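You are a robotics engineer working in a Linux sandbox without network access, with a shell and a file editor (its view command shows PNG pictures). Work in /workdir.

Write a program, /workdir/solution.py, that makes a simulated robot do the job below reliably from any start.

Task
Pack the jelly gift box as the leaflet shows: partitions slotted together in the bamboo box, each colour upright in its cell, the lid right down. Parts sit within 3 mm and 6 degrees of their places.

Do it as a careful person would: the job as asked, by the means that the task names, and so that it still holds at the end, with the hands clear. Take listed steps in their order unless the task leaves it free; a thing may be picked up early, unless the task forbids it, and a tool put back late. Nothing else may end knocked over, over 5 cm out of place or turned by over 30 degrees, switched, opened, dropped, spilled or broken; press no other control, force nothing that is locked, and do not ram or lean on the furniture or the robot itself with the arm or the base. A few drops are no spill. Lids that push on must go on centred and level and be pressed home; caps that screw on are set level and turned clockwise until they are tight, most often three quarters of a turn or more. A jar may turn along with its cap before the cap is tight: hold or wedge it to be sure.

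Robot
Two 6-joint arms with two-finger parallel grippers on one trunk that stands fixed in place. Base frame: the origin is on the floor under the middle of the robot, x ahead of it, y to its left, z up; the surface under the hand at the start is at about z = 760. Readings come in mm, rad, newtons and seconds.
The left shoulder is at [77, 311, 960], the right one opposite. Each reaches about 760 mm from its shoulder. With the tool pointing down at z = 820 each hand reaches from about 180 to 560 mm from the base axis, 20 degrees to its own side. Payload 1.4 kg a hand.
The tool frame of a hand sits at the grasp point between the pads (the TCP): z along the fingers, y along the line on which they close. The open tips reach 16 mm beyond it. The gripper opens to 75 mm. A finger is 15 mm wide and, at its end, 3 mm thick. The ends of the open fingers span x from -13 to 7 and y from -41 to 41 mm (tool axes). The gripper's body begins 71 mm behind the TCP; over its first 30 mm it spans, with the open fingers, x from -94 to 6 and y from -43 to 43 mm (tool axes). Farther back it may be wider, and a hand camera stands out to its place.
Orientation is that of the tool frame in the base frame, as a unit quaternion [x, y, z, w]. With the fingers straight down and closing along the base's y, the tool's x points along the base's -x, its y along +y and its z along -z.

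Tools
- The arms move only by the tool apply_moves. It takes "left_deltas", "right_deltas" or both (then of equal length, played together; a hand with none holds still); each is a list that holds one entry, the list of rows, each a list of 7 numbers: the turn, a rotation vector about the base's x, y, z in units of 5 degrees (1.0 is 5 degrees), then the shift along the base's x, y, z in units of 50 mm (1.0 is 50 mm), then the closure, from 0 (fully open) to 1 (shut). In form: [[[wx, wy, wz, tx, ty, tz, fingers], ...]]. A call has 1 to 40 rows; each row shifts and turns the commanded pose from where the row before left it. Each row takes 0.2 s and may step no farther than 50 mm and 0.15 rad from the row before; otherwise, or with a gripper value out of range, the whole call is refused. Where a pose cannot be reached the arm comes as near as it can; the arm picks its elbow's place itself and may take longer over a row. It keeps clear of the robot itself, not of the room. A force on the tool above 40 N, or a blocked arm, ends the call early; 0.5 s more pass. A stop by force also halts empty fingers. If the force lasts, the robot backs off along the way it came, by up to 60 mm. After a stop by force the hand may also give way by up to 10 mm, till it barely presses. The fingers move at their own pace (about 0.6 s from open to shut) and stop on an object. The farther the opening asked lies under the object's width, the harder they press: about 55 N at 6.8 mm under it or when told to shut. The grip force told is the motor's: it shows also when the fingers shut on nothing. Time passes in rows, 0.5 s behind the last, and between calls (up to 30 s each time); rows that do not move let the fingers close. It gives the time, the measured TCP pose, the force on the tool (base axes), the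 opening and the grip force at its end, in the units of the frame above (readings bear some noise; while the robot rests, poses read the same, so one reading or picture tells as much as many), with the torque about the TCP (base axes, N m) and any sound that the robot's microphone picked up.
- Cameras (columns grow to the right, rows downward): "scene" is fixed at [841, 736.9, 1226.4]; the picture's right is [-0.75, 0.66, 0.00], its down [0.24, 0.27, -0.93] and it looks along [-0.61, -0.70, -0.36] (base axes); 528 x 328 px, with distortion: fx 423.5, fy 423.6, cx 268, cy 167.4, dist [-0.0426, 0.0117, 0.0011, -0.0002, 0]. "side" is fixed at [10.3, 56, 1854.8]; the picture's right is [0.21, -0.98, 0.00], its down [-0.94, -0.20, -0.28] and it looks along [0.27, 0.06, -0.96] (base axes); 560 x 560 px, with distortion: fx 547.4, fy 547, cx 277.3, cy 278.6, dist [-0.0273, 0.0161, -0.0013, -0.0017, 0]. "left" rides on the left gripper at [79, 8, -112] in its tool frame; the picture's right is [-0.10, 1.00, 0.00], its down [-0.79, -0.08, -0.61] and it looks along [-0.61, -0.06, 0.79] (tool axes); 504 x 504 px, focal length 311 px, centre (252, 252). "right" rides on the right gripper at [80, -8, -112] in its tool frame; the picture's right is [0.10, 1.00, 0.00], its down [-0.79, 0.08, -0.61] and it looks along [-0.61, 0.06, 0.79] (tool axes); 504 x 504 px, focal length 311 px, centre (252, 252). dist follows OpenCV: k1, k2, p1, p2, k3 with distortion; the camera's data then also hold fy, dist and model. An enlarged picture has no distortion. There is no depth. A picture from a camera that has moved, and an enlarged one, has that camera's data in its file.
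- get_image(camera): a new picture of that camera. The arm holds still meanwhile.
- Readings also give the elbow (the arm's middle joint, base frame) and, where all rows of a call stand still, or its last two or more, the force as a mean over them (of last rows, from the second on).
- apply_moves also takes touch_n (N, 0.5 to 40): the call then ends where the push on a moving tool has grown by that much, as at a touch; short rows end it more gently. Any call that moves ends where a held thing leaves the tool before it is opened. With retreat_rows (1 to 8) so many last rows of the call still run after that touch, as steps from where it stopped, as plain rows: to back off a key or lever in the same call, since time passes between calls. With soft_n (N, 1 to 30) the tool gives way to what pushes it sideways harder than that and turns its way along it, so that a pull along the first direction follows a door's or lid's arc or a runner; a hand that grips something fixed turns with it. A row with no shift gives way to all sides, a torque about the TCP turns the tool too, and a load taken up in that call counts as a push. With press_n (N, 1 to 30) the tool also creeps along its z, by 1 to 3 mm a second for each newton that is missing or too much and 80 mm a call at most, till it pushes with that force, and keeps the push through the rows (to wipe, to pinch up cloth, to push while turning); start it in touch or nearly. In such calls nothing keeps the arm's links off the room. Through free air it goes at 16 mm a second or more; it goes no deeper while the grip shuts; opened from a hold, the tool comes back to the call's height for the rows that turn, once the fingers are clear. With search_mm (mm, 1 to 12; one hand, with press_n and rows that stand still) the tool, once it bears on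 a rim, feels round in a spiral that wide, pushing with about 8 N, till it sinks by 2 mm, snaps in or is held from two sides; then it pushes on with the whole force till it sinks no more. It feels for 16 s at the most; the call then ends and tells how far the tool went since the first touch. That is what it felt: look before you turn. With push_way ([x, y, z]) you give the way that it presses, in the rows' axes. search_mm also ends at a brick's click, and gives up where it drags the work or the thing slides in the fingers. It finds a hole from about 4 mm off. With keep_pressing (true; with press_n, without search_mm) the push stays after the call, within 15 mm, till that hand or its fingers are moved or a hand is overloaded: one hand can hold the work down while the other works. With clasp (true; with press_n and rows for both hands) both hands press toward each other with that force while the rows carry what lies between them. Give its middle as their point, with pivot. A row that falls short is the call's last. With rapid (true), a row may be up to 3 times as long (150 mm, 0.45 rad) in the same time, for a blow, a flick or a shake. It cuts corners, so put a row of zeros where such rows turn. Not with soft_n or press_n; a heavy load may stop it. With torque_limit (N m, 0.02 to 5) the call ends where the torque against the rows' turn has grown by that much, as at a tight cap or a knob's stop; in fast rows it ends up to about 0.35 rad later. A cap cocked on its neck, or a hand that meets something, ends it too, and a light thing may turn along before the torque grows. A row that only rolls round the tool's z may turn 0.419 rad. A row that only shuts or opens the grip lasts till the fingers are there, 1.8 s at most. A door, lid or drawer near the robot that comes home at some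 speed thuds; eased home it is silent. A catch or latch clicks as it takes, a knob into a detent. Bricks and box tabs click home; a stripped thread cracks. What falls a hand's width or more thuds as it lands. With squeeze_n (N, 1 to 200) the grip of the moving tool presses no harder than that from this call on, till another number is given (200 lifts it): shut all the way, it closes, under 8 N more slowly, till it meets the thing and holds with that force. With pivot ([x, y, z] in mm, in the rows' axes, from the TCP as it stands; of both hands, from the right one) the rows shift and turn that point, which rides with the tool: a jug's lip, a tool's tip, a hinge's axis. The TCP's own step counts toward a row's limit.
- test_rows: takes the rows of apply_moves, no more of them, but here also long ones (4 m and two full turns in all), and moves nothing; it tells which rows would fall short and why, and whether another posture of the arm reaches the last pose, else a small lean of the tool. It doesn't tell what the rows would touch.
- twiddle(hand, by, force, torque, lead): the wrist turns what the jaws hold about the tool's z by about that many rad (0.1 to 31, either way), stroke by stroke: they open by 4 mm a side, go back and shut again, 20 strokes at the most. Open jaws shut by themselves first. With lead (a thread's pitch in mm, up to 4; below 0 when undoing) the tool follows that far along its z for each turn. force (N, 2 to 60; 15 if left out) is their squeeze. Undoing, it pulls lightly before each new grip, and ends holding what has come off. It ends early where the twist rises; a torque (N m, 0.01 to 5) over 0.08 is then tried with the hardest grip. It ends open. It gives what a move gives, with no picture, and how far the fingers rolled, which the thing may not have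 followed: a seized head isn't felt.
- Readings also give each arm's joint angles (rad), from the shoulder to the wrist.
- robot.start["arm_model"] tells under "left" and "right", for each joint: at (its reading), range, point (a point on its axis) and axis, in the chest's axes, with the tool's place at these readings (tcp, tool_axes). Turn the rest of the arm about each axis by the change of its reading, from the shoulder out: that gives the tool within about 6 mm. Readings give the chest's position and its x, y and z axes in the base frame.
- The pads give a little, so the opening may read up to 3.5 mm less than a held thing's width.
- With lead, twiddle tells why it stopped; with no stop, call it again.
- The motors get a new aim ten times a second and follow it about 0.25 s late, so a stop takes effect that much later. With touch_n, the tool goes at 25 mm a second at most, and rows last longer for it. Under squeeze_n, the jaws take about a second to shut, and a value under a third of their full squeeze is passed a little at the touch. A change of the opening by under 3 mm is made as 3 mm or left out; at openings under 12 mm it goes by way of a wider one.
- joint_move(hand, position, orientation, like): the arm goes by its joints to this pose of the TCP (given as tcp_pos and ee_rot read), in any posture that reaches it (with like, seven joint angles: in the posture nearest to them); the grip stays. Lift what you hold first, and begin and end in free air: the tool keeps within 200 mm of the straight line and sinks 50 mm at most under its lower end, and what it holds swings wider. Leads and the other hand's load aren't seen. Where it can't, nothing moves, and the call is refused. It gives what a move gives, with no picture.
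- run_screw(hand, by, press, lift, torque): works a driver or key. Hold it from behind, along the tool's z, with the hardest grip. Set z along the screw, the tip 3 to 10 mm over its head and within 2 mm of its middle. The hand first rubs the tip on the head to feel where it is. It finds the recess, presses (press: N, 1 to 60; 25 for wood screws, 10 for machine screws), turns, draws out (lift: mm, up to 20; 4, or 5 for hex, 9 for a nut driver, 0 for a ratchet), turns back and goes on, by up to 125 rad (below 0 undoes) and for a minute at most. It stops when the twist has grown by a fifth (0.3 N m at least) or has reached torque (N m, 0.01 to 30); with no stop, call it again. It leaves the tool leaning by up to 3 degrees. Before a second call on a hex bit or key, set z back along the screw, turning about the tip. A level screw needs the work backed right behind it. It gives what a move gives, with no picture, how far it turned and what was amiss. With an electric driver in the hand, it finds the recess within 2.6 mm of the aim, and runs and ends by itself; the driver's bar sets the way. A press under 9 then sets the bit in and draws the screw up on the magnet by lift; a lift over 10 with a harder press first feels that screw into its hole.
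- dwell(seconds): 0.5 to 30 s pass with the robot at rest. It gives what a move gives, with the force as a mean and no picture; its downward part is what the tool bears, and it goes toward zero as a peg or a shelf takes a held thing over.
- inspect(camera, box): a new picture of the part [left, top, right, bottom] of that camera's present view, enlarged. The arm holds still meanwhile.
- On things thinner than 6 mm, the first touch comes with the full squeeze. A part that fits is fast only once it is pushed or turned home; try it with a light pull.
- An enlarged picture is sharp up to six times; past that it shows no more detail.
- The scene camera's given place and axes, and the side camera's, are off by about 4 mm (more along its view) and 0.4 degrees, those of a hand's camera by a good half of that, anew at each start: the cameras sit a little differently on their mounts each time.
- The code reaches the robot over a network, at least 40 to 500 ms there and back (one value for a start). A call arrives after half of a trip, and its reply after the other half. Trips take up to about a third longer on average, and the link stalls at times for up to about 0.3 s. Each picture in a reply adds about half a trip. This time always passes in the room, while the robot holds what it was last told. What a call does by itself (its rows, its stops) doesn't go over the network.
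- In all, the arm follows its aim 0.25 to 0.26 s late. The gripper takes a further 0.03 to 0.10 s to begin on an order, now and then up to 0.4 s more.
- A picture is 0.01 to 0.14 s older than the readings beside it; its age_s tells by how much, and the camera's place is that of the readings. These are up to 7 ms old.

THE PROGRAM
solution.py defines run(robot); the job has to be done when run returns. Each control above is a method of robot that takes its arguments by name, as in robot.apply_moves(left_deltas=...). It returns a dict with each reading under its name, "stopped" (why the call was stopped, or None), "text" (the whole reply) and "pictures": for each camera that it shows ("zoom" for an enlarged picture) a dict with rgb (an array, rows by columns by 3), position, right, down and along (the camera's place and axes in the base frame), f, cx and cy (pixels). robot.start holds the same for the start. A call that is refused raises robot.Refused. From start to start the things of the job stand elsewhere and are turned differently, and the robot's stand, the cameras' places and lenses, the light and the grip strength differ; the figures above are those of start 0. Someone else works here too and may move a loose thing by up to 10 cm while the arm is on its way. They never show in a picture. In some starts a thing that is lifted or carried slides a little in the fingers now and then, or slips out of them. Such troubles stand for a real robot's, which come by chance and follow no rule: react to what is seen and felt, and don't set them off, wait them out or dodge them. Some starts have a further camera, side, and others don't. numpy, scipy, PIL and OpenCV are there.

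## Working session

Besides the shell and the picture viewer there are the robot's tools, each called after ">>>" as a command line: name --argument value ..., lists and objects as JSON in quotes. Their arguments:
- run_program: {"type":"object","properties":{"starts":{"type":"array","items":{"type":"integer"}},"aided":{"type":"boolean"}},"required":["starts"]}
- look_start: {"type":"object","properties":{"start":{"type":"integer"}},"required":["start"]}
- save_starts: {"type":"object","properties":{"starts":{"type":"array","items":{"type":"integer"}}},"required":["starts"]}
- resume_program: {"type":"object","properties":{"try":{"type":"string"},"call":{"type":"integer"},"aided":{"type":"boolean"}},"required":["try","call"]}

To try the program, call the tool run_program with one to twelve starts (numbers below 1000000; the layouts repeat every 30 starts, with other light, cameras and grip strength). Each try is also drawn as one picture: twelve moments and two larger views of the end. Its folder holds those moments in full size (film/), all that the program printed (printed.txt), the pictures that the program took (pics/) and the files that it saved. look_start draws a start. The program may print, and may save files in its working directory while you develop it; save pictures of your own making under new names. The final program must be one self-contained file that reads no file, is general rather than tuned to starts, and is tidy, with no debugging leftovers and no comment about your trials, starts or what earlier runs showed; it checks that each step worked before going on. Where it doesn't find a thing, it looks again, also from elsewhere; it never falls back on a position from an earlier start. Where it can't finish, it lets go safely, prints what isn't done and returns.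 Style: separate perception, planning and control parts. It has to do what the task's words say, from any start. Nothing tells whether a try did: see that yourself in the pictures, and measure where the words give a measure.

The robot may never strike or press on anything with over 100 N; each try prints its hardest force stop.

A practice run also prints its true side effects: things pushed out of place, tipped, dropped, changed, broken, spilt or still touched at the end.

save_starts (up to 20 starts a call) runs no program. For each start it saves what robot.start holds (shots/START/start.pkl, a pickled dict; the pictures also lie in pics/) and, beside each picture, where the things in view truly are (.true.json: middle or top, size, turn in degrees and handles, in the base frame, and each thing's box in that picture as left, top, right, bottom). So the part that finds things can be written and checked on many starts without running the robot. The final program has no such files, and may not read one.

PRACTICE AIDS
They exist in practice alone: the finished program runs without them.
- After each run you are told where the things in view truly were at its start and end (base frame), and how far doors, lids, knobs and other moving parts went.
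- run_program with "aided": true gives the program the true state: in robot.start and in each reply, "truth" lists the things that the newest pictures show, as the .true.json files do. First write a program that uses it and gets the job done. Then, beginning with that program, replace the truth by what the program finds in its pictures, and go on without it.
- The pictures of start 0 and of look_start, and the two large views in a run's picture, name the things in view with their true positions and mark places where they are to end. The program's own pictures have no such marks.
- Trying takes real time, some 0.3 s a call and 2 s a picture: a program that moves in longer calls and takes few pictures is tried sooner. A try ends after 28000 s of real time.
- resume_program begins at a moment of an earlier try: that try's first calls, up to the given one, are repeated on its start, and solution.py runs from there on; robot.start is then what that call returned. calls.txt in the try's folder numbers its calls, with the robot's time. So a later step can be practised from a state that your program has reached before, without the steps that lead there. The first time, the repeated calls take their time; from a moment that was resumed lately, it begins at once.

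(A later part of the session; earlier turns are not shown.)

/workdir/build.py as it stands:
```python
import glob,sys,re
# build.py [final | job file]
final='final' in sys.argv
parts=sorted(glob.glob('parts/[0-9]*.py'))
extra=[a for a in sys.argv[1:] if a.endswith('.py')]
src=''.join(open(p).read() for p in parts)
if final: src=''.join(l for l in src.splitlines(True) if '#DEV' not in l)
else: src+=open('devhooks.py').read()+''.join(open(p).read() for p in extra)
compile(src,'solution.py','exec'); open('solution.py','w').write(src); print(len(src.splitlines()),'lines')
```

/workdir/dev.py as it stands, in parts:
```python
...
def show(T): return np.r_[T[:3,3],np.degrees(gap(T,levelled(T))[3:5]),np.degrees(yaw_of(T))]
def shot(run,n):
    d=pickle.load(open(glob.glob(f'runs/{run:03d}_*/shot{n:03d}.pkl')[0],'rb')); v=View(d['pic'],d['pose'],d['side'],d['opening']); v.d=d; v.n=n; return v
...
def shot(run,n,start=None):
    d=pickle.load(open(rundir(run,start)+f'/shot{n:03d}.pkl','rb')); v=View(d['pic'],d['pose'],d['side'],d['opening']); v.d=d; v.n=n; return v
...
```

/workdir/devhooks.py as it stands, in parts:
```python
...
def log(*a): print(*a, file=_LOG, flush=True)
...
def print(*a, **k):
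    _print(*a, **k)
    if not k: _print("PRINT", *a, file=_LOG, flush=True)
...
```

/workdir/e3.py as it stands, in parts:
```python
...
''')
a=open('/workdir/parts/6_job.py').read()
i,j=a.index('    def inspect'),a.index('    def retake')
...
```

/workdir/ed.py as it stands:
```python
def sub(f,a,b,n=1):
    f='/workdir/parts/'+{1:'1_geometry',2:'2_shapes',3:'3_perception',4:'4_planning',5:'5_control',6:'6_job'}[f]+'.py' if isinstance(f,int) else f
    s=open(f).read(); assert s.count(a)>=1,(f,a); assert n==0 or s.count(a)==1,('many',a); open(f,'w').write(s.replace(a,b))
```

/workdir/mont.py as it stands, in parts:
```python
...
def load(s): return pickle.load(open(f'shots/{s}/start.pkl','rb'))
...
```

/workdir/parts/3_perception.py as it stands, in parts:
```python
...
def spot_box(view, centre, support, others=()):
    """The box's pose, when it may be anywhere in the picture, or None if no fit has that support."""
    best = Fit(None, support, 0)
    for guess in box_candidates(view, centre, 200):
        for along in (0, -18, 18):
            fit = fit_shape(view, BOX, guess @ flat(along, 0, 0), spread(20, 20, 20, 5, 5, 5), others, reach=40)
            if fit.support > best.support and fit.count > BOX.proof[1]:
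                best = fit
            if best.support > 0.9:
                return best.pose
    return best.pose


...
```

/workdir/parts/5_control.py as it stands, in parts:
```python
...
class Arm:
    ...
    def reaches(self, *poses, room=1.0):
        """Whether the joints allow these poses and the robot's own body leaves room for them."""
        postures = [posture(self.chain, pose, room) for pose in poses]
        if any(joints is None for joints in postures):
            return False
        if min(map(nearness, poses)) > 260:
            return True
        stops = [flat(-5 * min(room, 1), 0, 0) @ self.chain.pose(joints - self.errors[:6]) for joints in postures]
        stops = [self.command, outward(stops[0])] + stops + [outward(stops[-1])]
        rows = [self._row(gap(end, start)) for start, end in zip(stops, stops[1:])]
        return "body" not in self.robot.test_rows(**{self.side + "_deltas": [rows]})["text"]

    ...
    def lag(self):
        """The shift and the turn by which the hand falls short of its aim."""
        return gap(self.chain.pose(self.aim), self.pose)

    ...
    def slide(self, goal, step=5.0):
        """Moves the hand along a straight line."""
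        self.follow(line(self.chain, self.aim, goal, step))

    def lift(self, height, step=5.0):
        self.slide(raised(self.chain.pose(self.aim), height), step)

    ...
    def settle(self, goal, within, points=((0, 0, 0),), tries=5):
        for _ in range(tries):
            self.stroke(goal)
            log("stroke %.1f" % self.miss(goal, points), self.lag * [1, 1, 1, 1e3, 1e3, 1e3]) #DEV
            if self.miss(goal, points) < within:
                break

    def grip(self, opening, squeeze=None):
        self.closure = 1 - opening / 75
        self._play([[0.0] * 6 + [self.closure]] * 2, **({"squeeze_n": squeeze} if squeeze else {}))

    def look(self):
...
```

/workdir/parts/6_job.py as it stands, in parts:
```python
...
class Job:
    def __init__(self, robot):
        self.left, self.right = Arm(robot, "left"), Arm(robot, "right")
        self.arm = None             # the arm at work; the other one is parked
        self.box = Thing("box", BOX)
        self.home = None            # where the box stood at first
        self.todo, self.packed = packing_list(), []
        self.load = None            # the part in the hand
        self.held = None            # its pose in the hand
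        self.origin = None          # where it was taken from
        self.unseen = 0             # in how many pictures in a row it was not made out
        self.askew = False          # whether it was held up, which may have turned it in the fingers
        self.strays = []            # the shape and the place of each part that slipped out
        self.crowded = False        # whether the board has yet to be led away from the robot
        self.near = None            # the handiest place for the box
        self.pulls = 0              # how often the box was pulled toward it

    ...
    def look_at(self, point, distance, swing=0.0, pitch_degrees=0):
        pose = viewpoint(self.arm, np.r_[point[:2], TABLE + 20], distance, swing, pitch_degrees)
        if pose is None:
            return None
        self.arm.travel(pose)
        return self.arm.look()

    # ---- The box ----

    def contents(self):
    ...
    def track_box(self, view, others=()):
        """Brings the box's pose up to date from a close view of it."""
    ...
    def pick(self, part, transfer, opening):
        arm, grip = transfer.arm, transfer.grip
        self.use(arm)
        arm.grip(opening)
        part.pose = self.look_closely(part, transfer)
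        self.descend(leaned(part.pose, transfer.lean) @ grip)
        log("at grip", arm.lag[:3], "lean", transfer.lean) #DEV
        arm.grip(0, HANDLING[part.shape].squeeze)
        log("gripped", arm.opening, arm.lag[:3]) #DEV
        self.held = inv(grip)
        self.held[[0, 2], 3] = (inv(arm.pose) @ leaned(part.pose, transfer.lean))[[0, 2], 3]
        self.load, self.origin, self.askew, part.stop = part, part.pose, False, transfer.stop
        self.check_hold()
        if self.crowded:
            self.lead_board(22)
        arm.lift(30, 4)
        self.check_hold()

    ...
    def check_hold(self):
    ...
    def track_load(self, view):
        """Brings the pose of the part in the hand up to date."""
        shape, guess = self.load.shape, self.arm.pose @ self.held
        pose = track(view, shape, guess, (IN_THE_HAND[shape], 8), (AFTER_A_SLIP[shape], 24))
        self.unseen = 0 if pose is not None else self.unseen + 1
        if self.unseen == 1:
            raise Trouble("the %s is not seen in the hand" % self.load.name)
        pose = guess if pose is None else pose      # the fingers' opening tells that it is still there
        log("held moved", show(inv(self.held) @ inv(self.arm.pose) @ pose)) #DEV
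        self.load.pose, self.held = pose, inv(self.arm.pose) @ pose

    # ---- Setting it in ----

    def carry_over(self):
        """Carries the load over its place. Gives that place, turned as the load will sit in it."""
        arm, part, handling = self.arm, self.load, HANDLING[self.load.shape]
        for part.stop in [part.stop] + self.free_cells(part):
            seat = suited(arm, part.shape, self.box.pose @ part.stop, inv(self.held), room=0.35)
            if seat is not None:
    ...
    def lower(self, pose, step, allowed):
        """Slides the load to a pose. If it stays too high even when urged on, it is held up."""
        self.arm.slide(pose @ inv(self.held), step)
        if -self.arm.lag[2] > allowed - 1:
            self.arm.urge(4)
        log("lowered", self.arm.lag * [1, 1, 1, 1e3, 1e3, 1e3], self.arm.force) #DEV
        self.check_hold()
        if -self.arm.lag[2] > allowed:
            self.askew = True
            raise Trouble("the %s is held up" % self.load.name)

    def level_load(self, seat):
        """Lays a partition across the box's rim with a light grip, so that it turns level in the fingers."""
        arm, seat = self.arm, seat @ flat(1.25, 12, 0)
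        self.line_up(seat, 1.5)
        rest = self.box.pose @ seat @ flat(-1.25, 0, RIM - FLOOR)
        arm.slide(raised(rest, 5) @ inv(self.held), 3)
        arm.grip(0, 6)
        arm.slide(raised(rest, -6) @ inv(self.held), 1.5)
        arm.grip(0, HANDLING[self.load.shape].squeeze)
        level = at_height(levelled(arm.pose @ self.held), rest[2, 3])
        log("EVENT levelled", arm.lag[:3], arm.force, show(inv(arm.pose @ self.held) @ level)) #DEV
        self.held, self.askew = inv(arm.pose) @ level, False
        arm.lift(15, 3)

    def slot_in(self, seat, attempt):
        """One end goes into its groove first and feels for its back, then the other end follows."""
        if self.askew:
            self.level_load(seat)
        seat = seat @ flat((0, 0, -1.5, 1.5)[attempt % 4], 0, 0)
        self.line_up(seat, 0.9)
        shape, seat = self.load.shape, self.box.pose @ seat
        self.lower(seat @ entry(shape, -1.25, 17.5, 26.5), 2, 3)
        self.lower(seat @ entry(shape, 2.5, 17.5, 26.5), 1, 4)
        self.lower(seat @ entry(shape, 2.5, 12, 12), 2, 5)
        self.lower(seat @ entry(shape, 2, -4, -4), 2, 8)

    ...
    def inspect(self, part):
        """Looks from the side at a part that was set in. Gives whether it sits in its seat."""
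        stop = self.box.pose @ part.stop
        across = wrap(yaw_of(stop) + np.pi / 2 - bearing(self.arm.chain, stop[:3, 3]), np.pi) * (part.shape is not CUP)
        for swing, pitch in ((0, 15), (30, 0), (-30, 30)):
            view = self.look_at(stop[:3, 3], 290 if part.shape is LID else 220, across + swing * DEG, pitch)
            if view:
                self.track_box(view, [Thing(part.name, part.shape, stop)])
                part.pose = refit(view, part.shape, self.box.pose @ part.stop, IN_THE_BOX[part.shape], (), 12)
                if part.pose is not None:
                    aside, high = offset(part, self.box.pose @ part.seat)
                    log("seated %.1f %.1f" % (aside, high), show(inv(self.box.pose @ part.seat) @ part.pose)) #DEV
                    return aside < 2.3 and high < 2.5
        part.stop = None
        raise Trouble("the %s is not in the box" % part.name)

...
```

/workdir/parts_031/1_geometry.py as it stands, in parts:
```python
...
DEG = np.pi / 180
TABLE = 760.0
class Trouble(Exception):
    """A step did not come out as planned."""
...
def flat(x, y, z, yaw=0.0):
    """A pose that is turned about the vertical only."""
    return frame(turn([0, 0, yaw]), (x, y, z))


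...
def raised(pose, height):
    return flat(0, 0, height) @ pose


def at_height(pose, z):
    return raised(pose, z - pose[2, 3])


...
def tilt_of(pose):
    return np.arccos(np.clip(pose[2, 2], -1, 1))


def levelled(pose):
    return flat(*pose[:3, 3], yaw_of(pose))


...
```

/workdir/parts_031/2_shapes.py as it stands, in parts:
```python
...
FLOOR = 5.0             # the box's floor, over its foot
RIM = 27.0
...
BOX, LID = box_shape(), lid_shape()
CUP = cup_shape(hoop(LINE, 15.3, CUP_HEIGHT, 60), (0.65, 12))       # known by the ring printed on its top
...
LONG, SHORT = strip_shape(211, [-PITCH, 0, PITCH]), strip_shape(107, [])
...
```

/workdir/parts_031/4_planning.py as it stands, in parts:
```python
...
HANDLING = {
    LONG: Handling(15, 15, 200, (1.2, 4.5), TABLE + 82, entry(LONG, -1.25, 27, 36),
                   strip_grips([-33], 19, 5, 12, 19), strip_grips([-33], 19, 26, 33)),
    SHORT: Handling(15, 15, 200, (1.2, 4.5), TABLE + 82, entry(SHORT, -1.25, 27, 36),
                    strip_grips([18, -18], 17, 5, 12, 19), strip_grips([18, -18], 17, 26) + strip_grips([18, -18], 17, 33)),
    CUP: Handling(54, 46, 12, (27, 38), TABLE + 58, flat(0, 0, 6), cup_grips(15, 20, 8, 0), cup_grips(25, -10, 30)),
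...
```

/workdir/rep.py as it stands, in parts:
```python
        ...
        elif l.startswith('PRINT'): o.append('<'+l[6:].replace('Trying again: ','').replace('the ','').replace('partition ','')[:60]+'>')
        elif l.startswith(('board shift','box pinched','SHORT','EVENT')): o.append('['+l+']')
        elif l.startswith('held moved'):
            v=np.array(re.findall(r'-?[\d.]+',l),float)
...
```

```bash
cd /workdir && head -18 runs/032_start33/log.txt | cut -c1-120; awk '/===== short partition 0/{n++} n==3' runs/032_start2/log.txt | head -48 | cut -c1-150; awk '/===== lid 0/{n++} n==1' runs/032_start34/log.txt | cut -c1-150
```

```text
    #0 BOX [513.2  22.9 779.6   2.9  -5.5 -82.7] 0.98 227 err [18.9 28.2 20. ] yaw -85.0 tilt 0 
    #1 BOX [508.4  13.2 778.3   1.9  -7.2 -83. ] 0.98 200 err [13.7 18.8 18.7] yaw -85.0 tilt 0 
    #2 BOX [513.5  11.  768.    1.7  -7.3 -82.9] 0.96 184 err [18.8 16.6  8.4] yaw -85.0 tilt 0 
    #3 BOX [502.2  23.5 772.9   3.5  -5.3 -82.7] 0.99 156 err [ 7.9 28.7 13.3] yaw -85.0 tilt 0 
    #4 BOX [ 560.7  131.1  746.5    5.6    7.1 -160.8] 0.36 81 err [ 69.4 135.8 -13.2] yaw -85.0 tilt 0 
    #4 BOX [ 567.7  136.7  743.     5.6    7.2 -160.6] 0.37 84 err [ 76.4 141.4 -16.7] yaw -85.0 tilt 0 
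    #4 BOX [ 551.3  120.1  753.7    5.8    8.4 -159.5] 0.41 92 err [ 60.2 124.7  -6. ] yaw -85.0 tilt 0 
    #4 BOX [ 576.7  -39.7  744.7   -0.8    7.4 -176.8] 0.43 102 err [ 85.5 -33.5 -14.9] yaw -85.0 tilt 0 
    #4 BOX [ 591.1  -40.6  734.7   -1.4    5.6 -176.4] 0.51 121 err [ 99.4 -34.3 -24.8] yaw -85.0 tilt 0 
    #4 BOX [ 545.2  -41.2  750.1    0.1    1.2 -175.3] 0.40 83 err [ 52.5 -35.3  -9.4] yaw -85.0 tilt 0 
    #4 BOX [531.5  18.2 787.3  -0.1   9.3 -87.2] 0.44 103 err [40.7 24.3 27.6] yaw -85.0 tilt 0 
    #4 BOX [505.2  15.7 788.8   2.8  -6.  -83.3] 0.81 202 err [10.8 21.  29.2] yaw -85.0 tilt 0 
    #4 BOX [591.5  20.8 774.2  -1.2  27.  -91. ] 0.85 264 err [104.6  27.1  13.2] yaw -85.0 tilt 0 
    #5 BOX [497.5  26.8 774.7   4.2  -3.9 -82.8] 0.82 182 err [ 3.6 31.8 15.1] yaw -85.0 tilt 0 
    #5 BOX [497.5  26.8 774.6   4.2  -3.9 -82.8] 0.80 179 err [ 3.6 31.8 15.1] yaw -85.0 tilt 0 
    #5 BOX [497.5  26.7 774.7   4.2  -3.9 -82.8] 0.81 181 err [ 3.6 31.8 15.1] yaw -85.0 tilt 0 
    #5 BOX [ 810.6 -187.4  758.6   -6.8   -6.6  -30.9] 0.31 64 err [ 316.1 -179.8   -1. ] yaw -85.0 tilt 0 
    #5 BOX [ 798.  -180.7  753.9   -5.1   -1.1  -31. ] 0.31 52 err [ 304.7 -173.5   -5.7] yaw -85.0 tilt 0 
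===== short partition 0
    #30 SHORT [ 181.2 -368.7  766.2    0.     0.   -90. ] 1.00 50 err [-17.8   0.3   0.2] yaw -89.0 tilt 0 ['0.80', '0.86']
    #30 SHORT [ 339.3 -310.2  765.8    0.     0.   -89.7] 0.90 45 err [140.3  58.8  -0.2] yaw -89.0 tilt 0 ['0.64', '-0.04']
    #30 SHORT [ 339.  -326.9  766.1   -0.     0.   -90.4] 0.90 45 err [140.   42.1   0.1] yaw -89.0 tilt 0 ['0.32', '0.01']
    #31 SHORT [ 179.  -366.4  766.7   -0.    -0.    90.1] 1.00 37 err [-20.    2.6   0.7] yaw -89.0 tilt 0 ['0.74']
stroke 0.7 [ 0.6 -0.3  0.4 -1.5 -3.  11.3]
PRINT Trying again: the fingers came down on something
===== short partition 1
    #32 SHORT [ 181.3 -369.5  766.2    0.    -0.   -89.9] 1.00 50 err [-17.7  -0.5   0.2] yaw -89.0 tilt 0 ['0.85', '0.86']
    #32 SHORT [ 377.8 -238.4  766.     0.    -0.    -3.2] 0.62 31 err [ -18.2 -127.4    1. ] yaw 0.0 tilt 0 ['0.00']
    #33 SHORT [ 179.  -366.3  766.6   -0.    -0.    90. ] 1.00 36 err [-20.    2.7   0.6] yaw -89.0 tilt 0 ['0.76']
stroke 0.8 [ 0.7 -0.1  0.2  2.2 -6.7 -0.8]
PRINT Trying again: the fingers came down on something
===== short partition 2
    #34 SHORT [ 335.7 -383.1  765.9   -0.     0.   -90.5] 0.76 38 err [136.7 -14.1  -0.1] yaw -89.0 tilt 0 ['0.04', '0.03']
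    #35 SHORT [ 180.6 -367.8  766.1    0.    -0.   -89.9] 1.00 50 err [-18.4   1.2   0.1] yaw -89.0 tilt 0 ['0.78', '0.84']
    #35 SHORT [ 338.9 -312.2  766.    -0.     0.   -90.3] 0.76 38 err [139.9  56.9  -0. ] yaw -89.0 tilt 0 ['0.65', '-0.06']
    #36 SHORT [ 178.9 -365.7  766.6    0.    -0.   -90. ] 1.00 50 err [-20.1   3.3   0.6] yaw -89.0 tilt 0 ['0.71', '0.87']
stroke 1.7 [ -0.3  -1.7   0.8 -11.9  -2.5   1.9]
at grip [ 0.4 -1.   0.5] lean 12
gripped 2.5 [-0.1 -1.   1. ]
    #37 SHORT [ 384.8 -160.3  841.9    0.7    4.2   -0. ] 0.88 23 err [-13.4   2.5  -1.1] yaw 0.0 tilt 4 ['0.96']
held moved [-0.8  1.1  0.  -0.   0.  -0.1]
    #37 BOX [ 382.3 -108.7  758.9    0.1    0.4  -90. ] 0.97 376 err [-12.6   2.3  -0.6] yaw -90.0 tilt 0 
line up 15.2 [ 3.5  0.5 78.2  0.7  3.8 -0. ]
stroke 2.1 [ 1.7  0.7  0.4  2.9 -4.9  4.9]
stroke 0.5 [-0.   0.2  0.8  0.9 -0.9  6.8]
    #38 SHORT [ 379.4 -161.   794.     0.     5.4   -0.3] 0.96 25 err [-13.5   3.   -1.1] yaw 0.0 tilt 5 ['0.89']
held moved [ 0.2 -0.   0.   0.   0.  -0. ]
    #38 BOX [ 381.7 -108.5  758.6   -0.1    0.4  -90.1] 0.92 325 err [-13.2   2.6  -0.9] yaw -90.0 tilt 0 
line up 1.0 [-0.9 -0.7 30.2  0.2  5.  -0.2]
lowered [-0.3  0.3 -1.9 -5.5  1.   3.6] [4.4 1.3 1.2]
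lowered [  2.8   2.1  -1.    2.2 -14.8  -6.4] [-8.9 -1.6  0.1]
lowered [  1.8   1.   -9.4  -4.5 -15.   -0.2] [6.1 1.1 6.6]
PRINT Trying again: the short partition is held up
===== short partition 3
    #39 SHORT [ 382.1 -160.5  839.3   -0.     5.     0.3] 0.96 25 err [-12.9   1.5  -0.7] yaw 1.0 tilt 5 ['0.96']
held moved [0. 0. 0. 0. 0. 0.]
    #39 BOX [ 383.  -109.7  759.     0.     0.5  -89.8] 0.97 391 err [-12.9   1.3  -0.5] yaw -89.0 tilt 0 
line up 17.1 [ -3.  -10.8  75.3  -0.    4.5   0.2]
stroke 1.1 [ 0.1  0.8  2.1 -1.  -6.8  0. ]
    #40 SHORT [ 383.1 -150.9  793.3    0.1    5.7    0.2] 1.00 26 err [-13.8   3.1  -0.7] yaw 1.0 tilt 5 ['0.93']
held moved [ 0.  -0.   0.1  0.   0.  -0. ]
    #40 BOX [ 382.8 -108.7  758.9   -0.1    0.4  -89.8] 0.94 333 err [-13.1   2.3  -0.6] yaw -89.0 tilt 0 
line up 2.4 [-1.3 -2.2 29.4  0.1  5.3 -0. ]
stroke 0.3 [-0.   0.3  0.1 -4.3 -0.6  3.3]
    #41 SHORT [ 383.1 -149.4  795.3    0.2    5.2    0.1] 1.00 26 err [-13.9   2.5  -0.8] yaw 1.0 tilt 5 ['0.92']
held moved [ 0. -0.  0.  0.  0. -0.]
===== lid 0
    #126 LID [ 484.3 -315.3  764.2   -0.6    0.8  -88.7] 1.00 78 err [ 0.7  5.1 -1.3] yaw -90.0 tilt 0 
    #127 LID [ 484.3 -314.3  764.8   -0.9    0.6  -88.6] 0.94 79 err [ 0.6  6.2 -0.7] yaw -90.0 tilt 0 
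stroke 2.4 [ 2.4 -0.2  1.3  1.5 -4.1  6.7]
stroke 3.3 [ 3.3  0.7 -0.3 -0.3 -2.2  0.6]
stroke 0.1 [ 0.1 -0.1  0.2 -2.3  5.7 -1.6]
at grip [ 0.2 -0.3  0.3] lean 0
gripped 46.7 [1.1 0.6 3.5]
    #128 LID [384.2 -43.1 818.1   0.   -0.2 -88.2] 0.89 71 err [-3.9  5.9  0.6] yaw -89.0 tilt 1 
held moved [-1.2 -1.3  0.2  0.5  0.2  0. ]
    #128 BOX [386.5 -45.  760.6  -0.   -0.  -88. ] 0.99 318 err [-4.5  6.   1.1] yaw -89.0 tilt 0 
line up 7.4 [-1.9 -2.2 52.5  0.2  0.  -0.2]
stroke 2.8 [-0.7  2.8  0.4 -2.3  1.5  2.2]
stroke 0.9 [ 0.7  0.   1.6  2.  -0.4 -1.6]
    #129 LID [385.8 -45.1 794.2   0.    0.2 -88. ] 0.89 66 err [-4.1  5.9  0.7] yaw -89.0 tilt 0 
held moved [-0.1 -0.1  0.1 -0.1  0.2  0. ]
    #129 BOX [386.6 -45.  760.4   0.    0.  -88.1] 0.99 311 err [-4.4  5.9  0.9] yaw -89.0 tilt 0 
line up 1.0 [-0.  -0.8 28.8 -0.2 -0.   0.1]
lowered [ 0.9 -0.2 -8.2  1.6 -3.3 -0.8] [2.  1.9 5.5]
    #130 BOX [387.4 -45.1 760.8  -0.    0.1 -88.1] 1.00 320 err [-3.6  5.9  1.3] yaw -89.0 tilt 0 
    #130 LID [386.2 -45.2 765.9   0.1  -1.7 -88. ] 0.86 72 err [-4.8  5.7  1.4] yaw -89.0 tilt 0 
seated 3.3 2.1 [ 0.  -1.1  0.1  1.8  0.1  0. ]
    #131 LID [385.4 -44.8 765.7   0.   -1.3 -88. ] 0.90 80 err [-5.3  6.2  1.2] yaw -89.0 tilt 0 
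stroke 3.9 [ 2.5  3.  -0.9  3.7 -2.9  3.1]
stroke 1.8 [ 1.7 -0.7  0.3  5.9 -0.9 -0.8]
at grip [ 0.6 -1.  -1.9] lean 0
gripped 46.7 [ 0.1 -0.5 -1.1]
===== lid 1
    #132 LID [389.1 -42.  820.8   0.2   1.5 -87.6] 0.90 71 err [-5.   5.8  0.3] yaw -89.0 tilt 1 
held moved [-1.  -0.5 -0.  -1.7  0.1  0. ]
    #132 BOX [386.1 -44.8 760.4   0.1   0.  -87.9] 1.00 308 err [-4.8  6.2  0.9] yaw -89.0 tilt 0 
line up 8.7 [-2.8  3.  55.4 -1.5  0.1  0.3]
stroke 6.2 [  2.9   4.    5.3   7.3 -12.4   3.8]
stroke 2.0 [-0.7  1.8 -0.8  1.3 -0.5 -0.6]
stroke 1.3 [ 0.7 -0.9 -0.3 -0.4 -2.6 -4.7]
stroke 1.3 [-0.5 -0.7 -0.  -2.9  5.3  1.2]
    #133 LID [387.  -44.5 795.6   0.2   0.1 -88.1] 0.91 72 err [-4.9  6.4  1.1] yaw -89.0 tilt 0 
held moved [-0.   0.   0.2 -0.3  0.1 -0. ]
    #133 BOX [386.3 -44.3 760.5   0.1   0.  -88. ] 1.00 316 err [-4.7  6.7  1. ] yaw -89.0 tilt 0 
line up 0.7 [ 0.1  0.7 30.  -0.1  0.1 -0.1]
lowered [-1.  -0.  -7.9  1.8 -5.9  2.9] [0.4 0.7 4.5]
    #134 BOX [387.4 -45.1 760.7   0.    0.1 -88.1] 0.98 326 err [-3.6  5.9  1.2] yaw -89.0 tilt 0 
    #134 LID [387.6 -45.1 767.   -0.    0.1 -88.2] 0.72 59 err [-4.4  5.9  2.5] yaw -89.0 tilt 0 
seated 0.3 1.3 [-0.   0.1  1.3  0.  -0.1 -0.1]
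```

```bash
cd /workdir && ls runs/032_start2 | grep -v shot; python - <<'E'
from dev import *
for n in (31,33,36):
    v=shot(32,n,2); print(n,v.d['time'],show(v.d['tool']@turn_ if 0 else v.d['tool']), v.d['tool'][:3,2], v.d['errors'])
E
grep -n "" runs/032_start2/calls.txt | awk -F: '$1>100 && $1<175' | cut -c1-110 | sed -n '1,75p'
```

```text
calls.txt
film
film.png
fits.pkl
log.txt
pics
printed.txt
solution.py
31 None [ 181.37 -364.04  837.01    0.03 -173.36  -90.14] [-0.11  0.09 -0.99] [-0.02  0.    0.01  0.05 -0.03  0.06  1.78  2.74 -2.94 -0.   -0.   -0.  ]
33 None [ 181.59 -365.65  838.5     0.06 -173.47  -90.12] [-0.11  0.09 -0.99] [-0.02  0.    0.01  0.05 -0.03  0.06  1.78  2.74 -2.94 -0.   -0.   -0.  ]
36 None [ 181.76 -371.28  836.82    3.24 -167.61   91.34] [-0.21 -0.08 -0.97] [-0.02  0.    0.01  0.05 -0.03  0.06  1.78  2.74 -2.94 -0.   -0.   -0.  ]
101:101 234.9 s apply_moves
102:102 240.3 s apply_moves
103:103 240.5 s get_image
104:104 243.0 s apply_moves
105:105 244.9 s apply_moves
106:106 246.2 s apply_moves
107:107 248.5 s apply_moves
108:108 254.9 s apply_moves
109:109 255.1 s get_image
110:110 258.1 s apply_moves
111:111 260.6 s apply_moves
112:112 260.8 s get_image
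113:113 262.8 s apply_moves
114:114 264.3 s apply_moves
115:115 267.8 s apply_moves
116:116 270.3 s apply_moves
117:117 271.6 s apply_moves
118:118 274.1 s apply_moves
119:119 279.9 s apply_moves
120:120 280.1 s get_image
121:121 281.4 s apply_moves
122:122 281.6 s test_rows
123:123 287.7 s apply_moves
124:124 287.9 s get_image
125:125 290.5 s test_rows
126:126 290.7 s test_rows
127:127 290.9 s test_rows
128:128 291.1 s test_rows
129:129 291.4 s test_rows
130:130 291.6 s test_rows
131:131 291.8 s test_rows
132:132 292.0 s test_rows
133:133 292.2 s test_rows
134:134 292.5 s test_rows
135:135 292.7 s test_rows
136:136 293.8 s apply_moves
137:137 301.1 s apply_moves
138:138 301.3 s get_image
139:139 304.0 s apply_moves
140:140 305.9 s apply_moves
141:141 308.0 s apply_moves
142:142 309.1 s apply_moves
143:143 309.4 s test_rows
144:144 316.2 s apply_moves
145:145 316.4 s get_image
146:146 318.6 s test_rows
147:147 318.8 s test_rows
148:148 319.0 s test_rows
149:149 319.2 s test_rows
150:150 319.5 s test_rows
151:151 319.7 s test_rows
152:152 319.9 s test_rows
153:153 320.2 s test_rows
154:154 320.4 s test_rows
155:155 320.7 s test_rows
156:156 320.9 s test_rows
157:157 321.9 s apply_moves
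158:158 328.5 s apply_moves
159:159 328.7 s get_image
160:160 331.4 s apply_moves
161:161 333.3 s apply_moves
162:162 335.4 s apply_moves
163:163 336.5 s apply_moves
164:164 336.7 s test_rows
165:165 344.9 s apply_moves
166:166 345.1 s get_image
167:167 347.3 s test_rows
168:168 349.6 s apply_moves
169:169 349.8 s get_image
170:170 351.9 s test_rows
171:171 352.1 s test_rows
172:172 352.3 s test_rows
173:173 352.6 s test_rows
174:174 352.8 s test_rows
```

```bash
cd /workdir && cat > x1.py <<'E'

def run(robot):
    r = robot.start
    print(r["text"])
    rows = [[0,0,0,0,0,-3/50,1-15/75]]*6
    print(robot.test_rows(right_deltas=[rows])["text"])
    r = robot.apply_moves(right_deltas=[rows])
    print(r["text"])
    robot.get_image(camera="right"); robot.get_image(camera="scene")
E
python build.py x1.py
```

```text
1624 lines
```

>>> resume_program --try "032_start2" --call 139 --aided true

```text
start 2: the program ran to its end; ended at 307 s after 4 calls; force stops 0; side effects: none; picture: runs/033_start2/film.png
truly, at the start (base frame, mm): bamboo box middle [394.0, -111.0, 773.0], turned -90.0 degrees; jelly cup middle [227.0, 219.0, 783.0], turned -97.0 degrees; jelly cup middle [219.0, 153.0, 783.0], turned -57.0 degrees; jelly cup middle [211.0, 86.0, 783.0], turned -17.0 degrees; jelly cup middle [293.0, 212.0, 783.0], turned 23.0 degrees; jelly cup middle [278.0, 79.0, 783.0], turned 103.0 degrees; jelly cup middle [360.0, 204.0, 783.0], turned 143.0 degrees; jelly cup middle [352.0, 137.0, 783.0], turned -177.0 degrees; jelly cup middle [344.0, 71.0, 783.0], turned -137.0 degrees; long partition middle [278.0, -370.0, 777.0], turned -90.0 degrees; short partition middle [176.0, -370.0, 777.0], turned -90.0 degrees; short partition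 middle [210.0, -370.0, 777.0], turned -90.0 degrees; short partition middle [244.0, -370.0, 777.0], turned -90.0 degrees; clear lid middle [383.0, -370.0, 799.0], turned -90.0 degrees; blue jelly cup middle [285.0, 145.0, 783.0], turned 63.0 degrees; partition board middle [305.0, -370.0, 767.0], turned -90.0 degrees
truly, at the end (base frame, mm): bamboo box middle [395.0, -111.0, 773.0], turned -90.0 degrees; jelly cup middle [227.0, 219.0, 783.0], turned -97.0 degrees; jelly cup middle [219.0, 153.0, 783.0], turned -57.0 degrees; jelly cup middle [211.0, 86.0, 783.0], turned -17.0 degrees; jelly cup middle [293.0, 212.0, 783.0], turned 23.0 degrees; jelly cup middle [278.0, 79.0, 783.0], turned 103.0 degrees; jelly cup middle [360.0, 204.0, 783.0], turned 143.0 degrees; jelly cup middle [352.0, 137.0, 783.0], turned -177.0 degrees; jelly cup middle [344.0, 71.0, 783.0], turned -137.0 degrees; long partition middle [396.0, -111.0, 776.0], turned 90.0 degrees; short partition middle [199.0, -369.0, 777.0], turned -89.0 degrees; short partition middle [396.0, -111.0, 776.0], turned 0.0 degrees; short partition middle [395.0, -59.0, 776.0], turned 0.0 degrees; clear lid middle [406.0, -367.0, 799.0], turned -89.0 degrees; partition board middle [329.0, -368.0, 767.0], turned -89.0 degrees; blue jelly cup middle [285.0, 145.0, 783.0], turned 63.0 degrees
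time_s: 304.0
left_tcp_pos: [286.2, 400.3, 956.7]
left_ee_rot: [0.061, 0.996, 0.013, 0.061]
left_contact_force: [0.4, 0.1, 0.3]
left_moment: [0.03, 0.04, 0.01]
left_gripper_width: 75.0
left_finger_force: 0.0
left_joint angles: [-0.354, -0.058, 0.0, 1.96, 1.115, 1.545, -0.475]
left_elbow: [65.1, 301.9, 1224.1]
right_tcp_pos: [200.4, -355.5, 812.1]
right_ee_rot: [0.731, -0.681, -0.036, -0.003]
right_contact_force: [-0.3, -1.7, 2.7]
right_moment: [0.06, 0.09, 0.04]
right_gripper_width: 14.9
right_finger_force: 0.1
right_joint angles: [-0.14, -0.237, 0.0, 2.747, 0.688, 1.524, -1.784]
right_elbow: [17.9, -294.0, 1217.0]
right joints allow a turn about the tool's z of: [1.745, 0.0]
chest position: [-0.1, -0.2, 959.9]
chest axes: [[1.0, 0.0, 0.0], [0.0, 1.0, 0.0], [0.0, 0.0, 1.0]]
right hand would fall short: row 4, 5 (row 4: the arm would meet the robot's body; short by 3.0 mm and 0.0 rad; no clear posture reaches the last pose from here; it does with the tool turned by [-0.192, 0.175, 0.017] rad about the base axes)
time_s: 306.0
left_tcp_pos: [286.2, 400.3, 956.7]
left_ee_rot: [0.061, 0.996, 0.013, 0.061]
left_contact_force: [-0.8, -0.2, -0.5]
left_moment: [0.03, -0.01, 0.05]
left_gripper_width: 75.0
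left_finger_force: 0.1
left_joint angles: [-0.354, -0.058, 0.0, 1.96, 1.115, 1.545, -0.475]
left_elbow: [65.1, 301.9, 1224.1]
right_tcp_pos: [199.9, -355.3, 802.5]
right_ee_rot: [0.731, -0.681, -0.037, -0.002]
right_contact_force: [0.2, -0.9, 0.6]
right_moment: [0.04, 0.0, 0.02]
right_gripper_width: 14.9
right_finger_force: 0.0
right_joint angles: [-0.141, -0.195, 0.0, 2.768, 0.627, 1.524, -1.784]
right_elbow: [29.0, -296.0, 1219.1]
right hand out of reach, approached as far as the arm can: row 6 (row 6: the arm would meet the robot's body; short by 3.0 mm and 0.0 rad)
right joints allow a turn about the tool's z of: [1.92, 0.0]
chest position: [-0.1, -0.2, 959.9]
chest axes: [[1.0, 0.0, 0.0], [0.0, 1.0, 0.0], [0.0, 0.0, 1.0]]
```

```bash
cd /workdir && cat > e7.py <<'E'
from ed import sub
import re
sub(3,'''            if fit.support > best.support and fit.count > BOX.proof[1]:
                best = fit
            if best.support > 0.9:
                return best.pose
    return best.pose
''','''            standing = tilt_of(fit.pose) < 14 * DEG and abs(fit.pose[2, 3] - TABLE) < 50
            if standing and fit.support > best.support and fit.count > BOX.proof[1]:
                best = fit
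            if best.support > 0.9:
                break
        if best.support > 0.75:
            break
    return best.pose
''')
sub(5,"stops = [flat(-5 * min(room, 1), 0, 0) @ self.chain.pose(joints - self.errors[:6]) for joints in postures]",
 "margin = flat(*min(room, 1) * np.array([-6, 0, -4]))\n        stops = [margin @ self.chain.pose(joints - self.errors[:6]) for joints in postures]")
sub(6,"the fingers came down on something","the hand does not get down to its grip")
s=open('parts/6_job.py').read()
a=s.index("    def level_load(self, seat):"); b=s.index("    def slot_in(")
s=s[:a]+'''    def level_load(self, seat):
        """Rests a partition across the box's top in a light grip. It turns level in the fingers,
        and its height in them, which its hand's camera hardly sees, is known."""
        arm, part = self.arm, self.load
        self.look_at_load()
        along = 14 * np.sign(inv(self.held)[0, 3]) * (part.shape is SHORT)
        rest = self.box.pose @ seat @ flat(along, 12, RIM - FLOOR)
        arm.settle(raised(rest, 12) @ inv(self.held), 1.3, tries=4)
        arm.slide(raised(rest, -1) @ inv(self.held), 2)
        arm.grip(0, 8)
        arm.slide(raised(rest, -6) @ inv(self.held), 1)
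        arm.grip(0, HANDLING[part.shape].squeeze)
        level = at_height(levelled(arm.pose @ self.held), rest[2, 3])
        log("levelled", arm.lag[:3], arm.force, show(inv(arm.pose @ self.held) @ level)) #DEV
        self.held = inv(arm.pose) @ level
        arm.lift(15, 3)

'''+s[b:]
open('parts/6_job.py','w').write(s)
sub(6,'''        if self.askew:
            self.level_load(seat)
''','''        self.level_load(seat)
''')
sub(6,"            self.askew = True\n","")
sub(6,"        self.askew = False          # whether it was held up, which may have turned it in the fingers\n","")
sub(6,"self.load, self.origin, self.askew, part.stop = part, part.pose, False, transfer.stop","self.load, self.origin, self.unseen, part.stop = part, part.pose, 0, transfer.stop")
sub(6,"# in how many pictures in a row it was not made out","# in how many pictures it was not made out")
sub(6,'''        self.unseen = 0 if pose is not None else self.unseen + 1
        if self.unseen == 1:
            raise Trouble("the %s is not seen in the hand" % self.load.name)
        pose = guess if pose is None else pose      # the fingers' opening tells that it is still there
''','''        if pose is None:
            self.unseen += 1
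            if self.unseen == 1 and shape in (CUP, LID):
                raise Trouble("the %s is not seen in the hand" % self.load.name)
            log("EVENT unseen") #DEV
            pose = guess                            # the fingers' opening tells that it is still there
''')
sub(6,'''        self.load.pose, self.held = pose, inv(self.arm.pose) @ pose

''','''        self.load.pose, self.held = pose, inv(self.arm.pose) @ pose

    def look_at_load(self):
        self.check_hold()
        view = self.arm.look()
        self.track_load(view)
        self.track_box(view, [self.load])

''')
sub(6,'''            self.check_hold()
            view = arm.look()
            self.track_load(view)
            self.track_box(view, [part])
''','''            self.look_at_load()
''')
sub(6,"return aside < 2.3 and high < 2.5","return aside < (5 if part.shape is LID else 2.2) and high < 2.5")
E
python e7.py && python build.py && sed -i "s/elif l.startswith('held moved'):/elif l.startswith('levelled'): v=l.split('[')[-1].rstrip(']').split(); o.append('L%s,%s'%(v[2],v[4]))\n        elif l.startswith('held moved'):/; s/('board shift','box pinched','SHORT','EVENT')/('SHORT','EVENT')/" rep.py
```

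```text
1624 lines
```

>>> run_program --starts '[15,32,37,42]' --aided true

```text
start 15: the program ran to its end; ended at 1293 s after 567 calls; force stops 0; side effects: none; picture: runs/034_start15/film.png
truly, at the start (base frame, mm): bamboo box middle [511.0, 67.0, 773.0], turned -86.0 degrees; jelly cup middle [390.0, 408.0, 783.0], turned -83.0 degrees; jelly cup middle [363.0, 349.0, 783.0], turned -125.0 degrees; jelly cup middle [362.0, 291.0, 783.0], turned -28.0 degrees; jelly cup middle [452.0, 393.0, 783.0], turned 162.0 degrees; jelly cup middle [426.0, 271.0, 783.0], turned 92.0 degrees; jelly cup middle [512.0, 375.0, 783.0], turned -179.0 degrees; jelly cup middle [510.0, 315.0, 783.0], turned 172.0 degrees; jelly cup middle [490.0, 251.0, 783.0], turned -148.0 degrees; long partition middle [424.0, -205.0, 777.0], turned -90.0 degrees; short partition middle [322.0, -204.0, 777.0], turned -90.0 degrees; short partition middle [356.0, -204.0, 777.0], turned -90.0 degrees; short partition middle [390.0, -205.0, 777.0], turned -90.0 degrees; clear lid middle [583.0, -254.0, 799.0], turned -7.0 degrees; blue jelly cup middle [446.0, 335.0, 783.0], turned 52.0 degrees; jelly tray middle [446.0, 335.0, 766.0], turned -108.0 degrees
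truly, at the end (base frame, mm): bamboo box middle [383.0, 64.0, 773.0], turned -90.0 degrees; jelly cup middle [357.0, 39.0, 784.0], turned -144.0 degrees; jelly cup middle [409.0, 143.0, 784.0], turned -160.0 degrees; jelly cup middle [355.0, 143.0, 784.0], turned -56.0 degrees; jelly cup middle [356.0, 92.0, 784.0], turned 111.0 degrees; jelly cup middle [408.0, 92.0, 784.0], turned 65.0 degrees; jelly cup middle [410.0, -14.0, 784.0], turned 127.0 degrees; jelly cup middle [409.0, 40.0, 784.0], turned 131.0 degrees; jelly cup middle [359.0, -14.0, 784.0], turned 170.0 degrees; long partition middle [383.0, 64.0, 776.0], turned -90.0 degrees; short partition middle [383.0, 12.0, 776.0], turned -180.0 degrees; short partition middle [383.0, 65.0, 776.0], turned -180.0 degrees; short partition middle [383.0, 116.0, 776.0], turned -180.0 degrees; clear lid middle [384.0, 63.0, 798.0], turned 90.0 degrees; blue jelly cup middle [446.0, 335.0, 783.0], turned 52.0 degrees; jelly tray middle [446.0, 335.0, 766.0], turned -108.0 degrees
Trying again: the long partition is held up

start 32: the program ran to its end; ended at 1324 s after 636 calls; force stops 0; side effects: none; picture: runs/034_start32/film.png
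truly, at the start (base frame, mm): bamboo box middle [394.0, -111.0, 773.0], turned -90.0 degrees; jelly cup middle [227.0, 219.0, 783.0], turned -97.0 degrees; jelly cup middle [219.0, 153.0, 783.0], turned -57.0 degrees; jelly cup middle [211.0, 86.0, 783.0], turned -17.0 degrees; jelly cup middle [293.0, 212.0, 783.0], turned 23.0 degrees; jelly cup middle [278.0, 79.0, 783.0], turned 103.0 degrees; jelly cup middle [360.0, 204.0, 783.0], turned 143.0 degrees; jelly cup middle [352.0, 137.0, 783.0], turned -177.0 degrees; jelly cup middle [344.0, 71.0, 783.0], turned -137.0 degrees; long partition middle [278.0, -370.0, 777.0], turned -90.0 degrees; short partition middle [176.0, -370.0, 777.0], turned -90.0 degrees; short partition middle [210.0, -370.0, 777.0], turned -90.0 degrees; short partition middle [244.0, -370.0, 777.0], turned -90.0 degrees; clear lid middle [383.0, -370.0, 799.0], turned -90.0 degrees; blue jelly cup middle [285.0, 145.0, 783.0], turned 63.0 degrees; partition board middle [305.0, -370.0, 767.0], turned -90.0 degrees
truly, at the end (base frame, mm): bamboo box middle [397.0, -111.0, 773.0], turned -90.0 degrees; jelly cup middle [422.0, -85.0, 784.0], turned -146.0 degrees; jelly cup middle [422.0, -33.0, 784.0], turned -75.0 degrees; jelly cup middle [423.0, -189.0, 784.0], turned -73.0 degrees; jelly cup middle [423.0, -136.0, 784.0], turned -20.0 degrees; jelly cup middle [370.0, -138.0, 784.0], turned 94.0 degrees; jelly cup middle [369.0, -33.0, 784.0], turned 114.0 degrees; jelly cup middle [369.0, -84.0, 784.0], turned 161.0 degrees; jelly cup middle [372.0, -189.0, 784.0], turned -168.0 degrees; long partition middle [397.0, -111.0, 776.0], turned 90.0 degrees; short partition middle [397.0, -163.0, 776.0], turned -180.0 degrees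; short partition middle [397.0, -111.0, 776.0], turned 0.0 degrees; short partition middle [397.0, -59.0, 776.0], turned 0.0 degrees; clear lid middle [397.0, -110.0, 798.0], turned -90.0 degrees; partition board middle [323.0, -369.0, 767.0], turned -90.0 degrees; blue jelly cup middle [285.0, 145.0, 783.0], turned 63.0 degrees

start 37: the program ran to its end; ended at 1035 s after 512 calls; force stops 0; side effects: none; picture: runs/034_start37/film.png
truly, at the start (base frame, mm): bamboo box middle [500.0, 0.0, 773.0], turned -90.0 degrees; jelly cup middle [370.0, 327.0, 783.0], turned -86.0 degrees; jelly cup middle [374.0, 260.0, 783.0], turned -46.0 degrees; jelly cup middle [370.0, 188.0, 783.0], turned 159.0 degrees; jelly cup middle [437.0, 331.0, 783.0], turned 34.0 degrees; jelly cup middle [460.0, 201.0, 783.0], turned -110.0 degrees; jelly cup middle [504.0, 336.0, 783.0], turned 154.0 degrees; jelly cup middle [508.0, 269.0, 783.0], turned -166.0 degrees; jelly cup middle [526.0, 216.0, 783.0], turned 13.0 degrees; long partition middle [428.0, -270.0, 777.0], turned -90.0 degrees; short partition middle [326.0, -270.0, 777.0], turned -90.0 degrees; short partition middle [360.0, -270.0, 777.0], turned -90.0 degrees; short partition middle [394.0, -270.0, 777.0], turned -90.0 degrees; clear lid middle [537.0, -252.0, 799.0], turned 85.0 degrees; blue jelly cup middle [441.0, 264.0, 783.0], turned 74.0 degrees; jelly tray middle [441.0, 264.0, 766.0], turned -86.0 degrees
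truly, at the end (base frame, mm): bamboo box middle [368.0, -4.0, 773.0], turned -91.0 degrees; jelly cup middle [394.0, 23.0, 784.0], turned -133.0 degrees; jelly cup middle [341.0, -80.0, 784.0], turned -94.0 degrees; jelly cup middle [392.0, -81.0, 784.0], turned 128.0 degrees; jelly cup middle [343.0, 23.0, 784.0], turned -16.0 degrees; jelly cup middle [342.0, -30.0, 784.0], turned -147.0 degrees; jelly cup middle [343.0, 74.0, 784.0], turned 110.0 degrees; jelly cup middle [394.0, -29.0, 784.0], turned 132.0 degrees; jelly cup middle [396.0, 73.0, 784.0], turned -12.0 degrees; long partition middle [369.0, -4.0, 776.0], turned -91.0 degrees; short partition middle [367.0, -56.0, 776.0], turned 179.0 degrees; short partition middle [369.0, 47.0, 776.0], turned 179.0 degrees; short partition middle [369.0, -4.0, 776.0], turned 179.0 degrees; clear lid middle [369.0, -3.0, 798.0], turned 89.0 degrees; blue jelly cup middle [441.0, 264.0, 783.0], turned 74.0 degrees; jelly tray middle [441.0, 264.0, 766.0], turned -86.0 degrees

start 42: the program ran to its end; ended at 1052 s after 467 calls; force stops 0; side effects: none; picture: runs/034_start42/film.png
truly, at the start (base frame, mm): bamboo box middle [514.0, 8.0, 773.0], turned -88.0 degrees; jelly cup middle [374.0, 324.0, 783.0], turned -93.0 degrees; jelly cup middle [352.0, 253.0, 783.0], turned 166.0 degrees; jelly cup middle [367.0, 190.0, 783.0], turned -13.0 degrees; jelly cup middle [441.0, 321.0, 783.0], turned 27.0 degrees; jelly cup middle [434.0, 187.0, 783.0], turned 107.0 degrees; jelly cup middle [507.0, 317.0, 783.0], turned 147.0 degrees; jelly cup middle [504.0, 251.0, 783.0], turned -173.0 degrees; jelly cup middle [519.0, 190.0, 783.0], turned -50.0 degrees; long partition middle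 [418.0, -264.0, 777.0], turned -90.0 degrees; short partition middle [316.0, -264.0, 777.0], turned -90.0 degrees; short partition middle [350.0, -264.0, 777.0], turned -90.0 degrees; short partition middle [384.0, -264.0, 777.0], turned -90.0 degrees; clear lid middle [604.0, -297.0, 799.0], turned 4.0 degrees; partition board middle [445.0, -264.0, 767.0], turned -90.0 degrees; blue jelly cup middle [437.0, 254.0, 783.0], turned 67.0 degrees
truly, at the end (base frame, mm): bamboo box middle [388.0, 8.0, 773.0], turned -90.0 degrees; jelly cup middle [413.0, 35.0, 784.0], turned -135.0 degrees; jelly cup middle [413.0, 86.0, 784.0], turned 143.0 degrees; jelly cup middle [413.0, -69.0, 784.0], turned -47.0 degrees; jelly cup middle [361.0, 35.0, 784.0], turned -17.0 degrees; jelly cup middle [361.0, -18.0, 784.0], turned 78.0 degrees; jelly cup middle [361.0, 86.0, 784.0], turned 110.0 degrees; jelly cup middle [414.0, -18.0, 784.0], turned 151.0 degrees; jelly cup middle [361.0, -69.0, 784.0], turned -87.0 degrees; long partition middle [388.0, 8.0, 776.0], turned -90.0 degrees; short partition middle [387.0, -44.0, 776.0], turned -180.0 degrees; short partition middle [387.0, 8.0, 776.0], turned -180.0 degrees; short partition middle [387.0, 60.0, 776.0], turned -180.0 degrees; clear lid middle [389.0, 8.0, 798.0], turned 90.0 degrees; blue jelly cup middle [437.0, 254.0, 783.0], turned 67.0 degrees; partition board middle [445.0, -264.0, 767.0], turned -90.0 degrees
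Trying again: the red cup is not where it was
```

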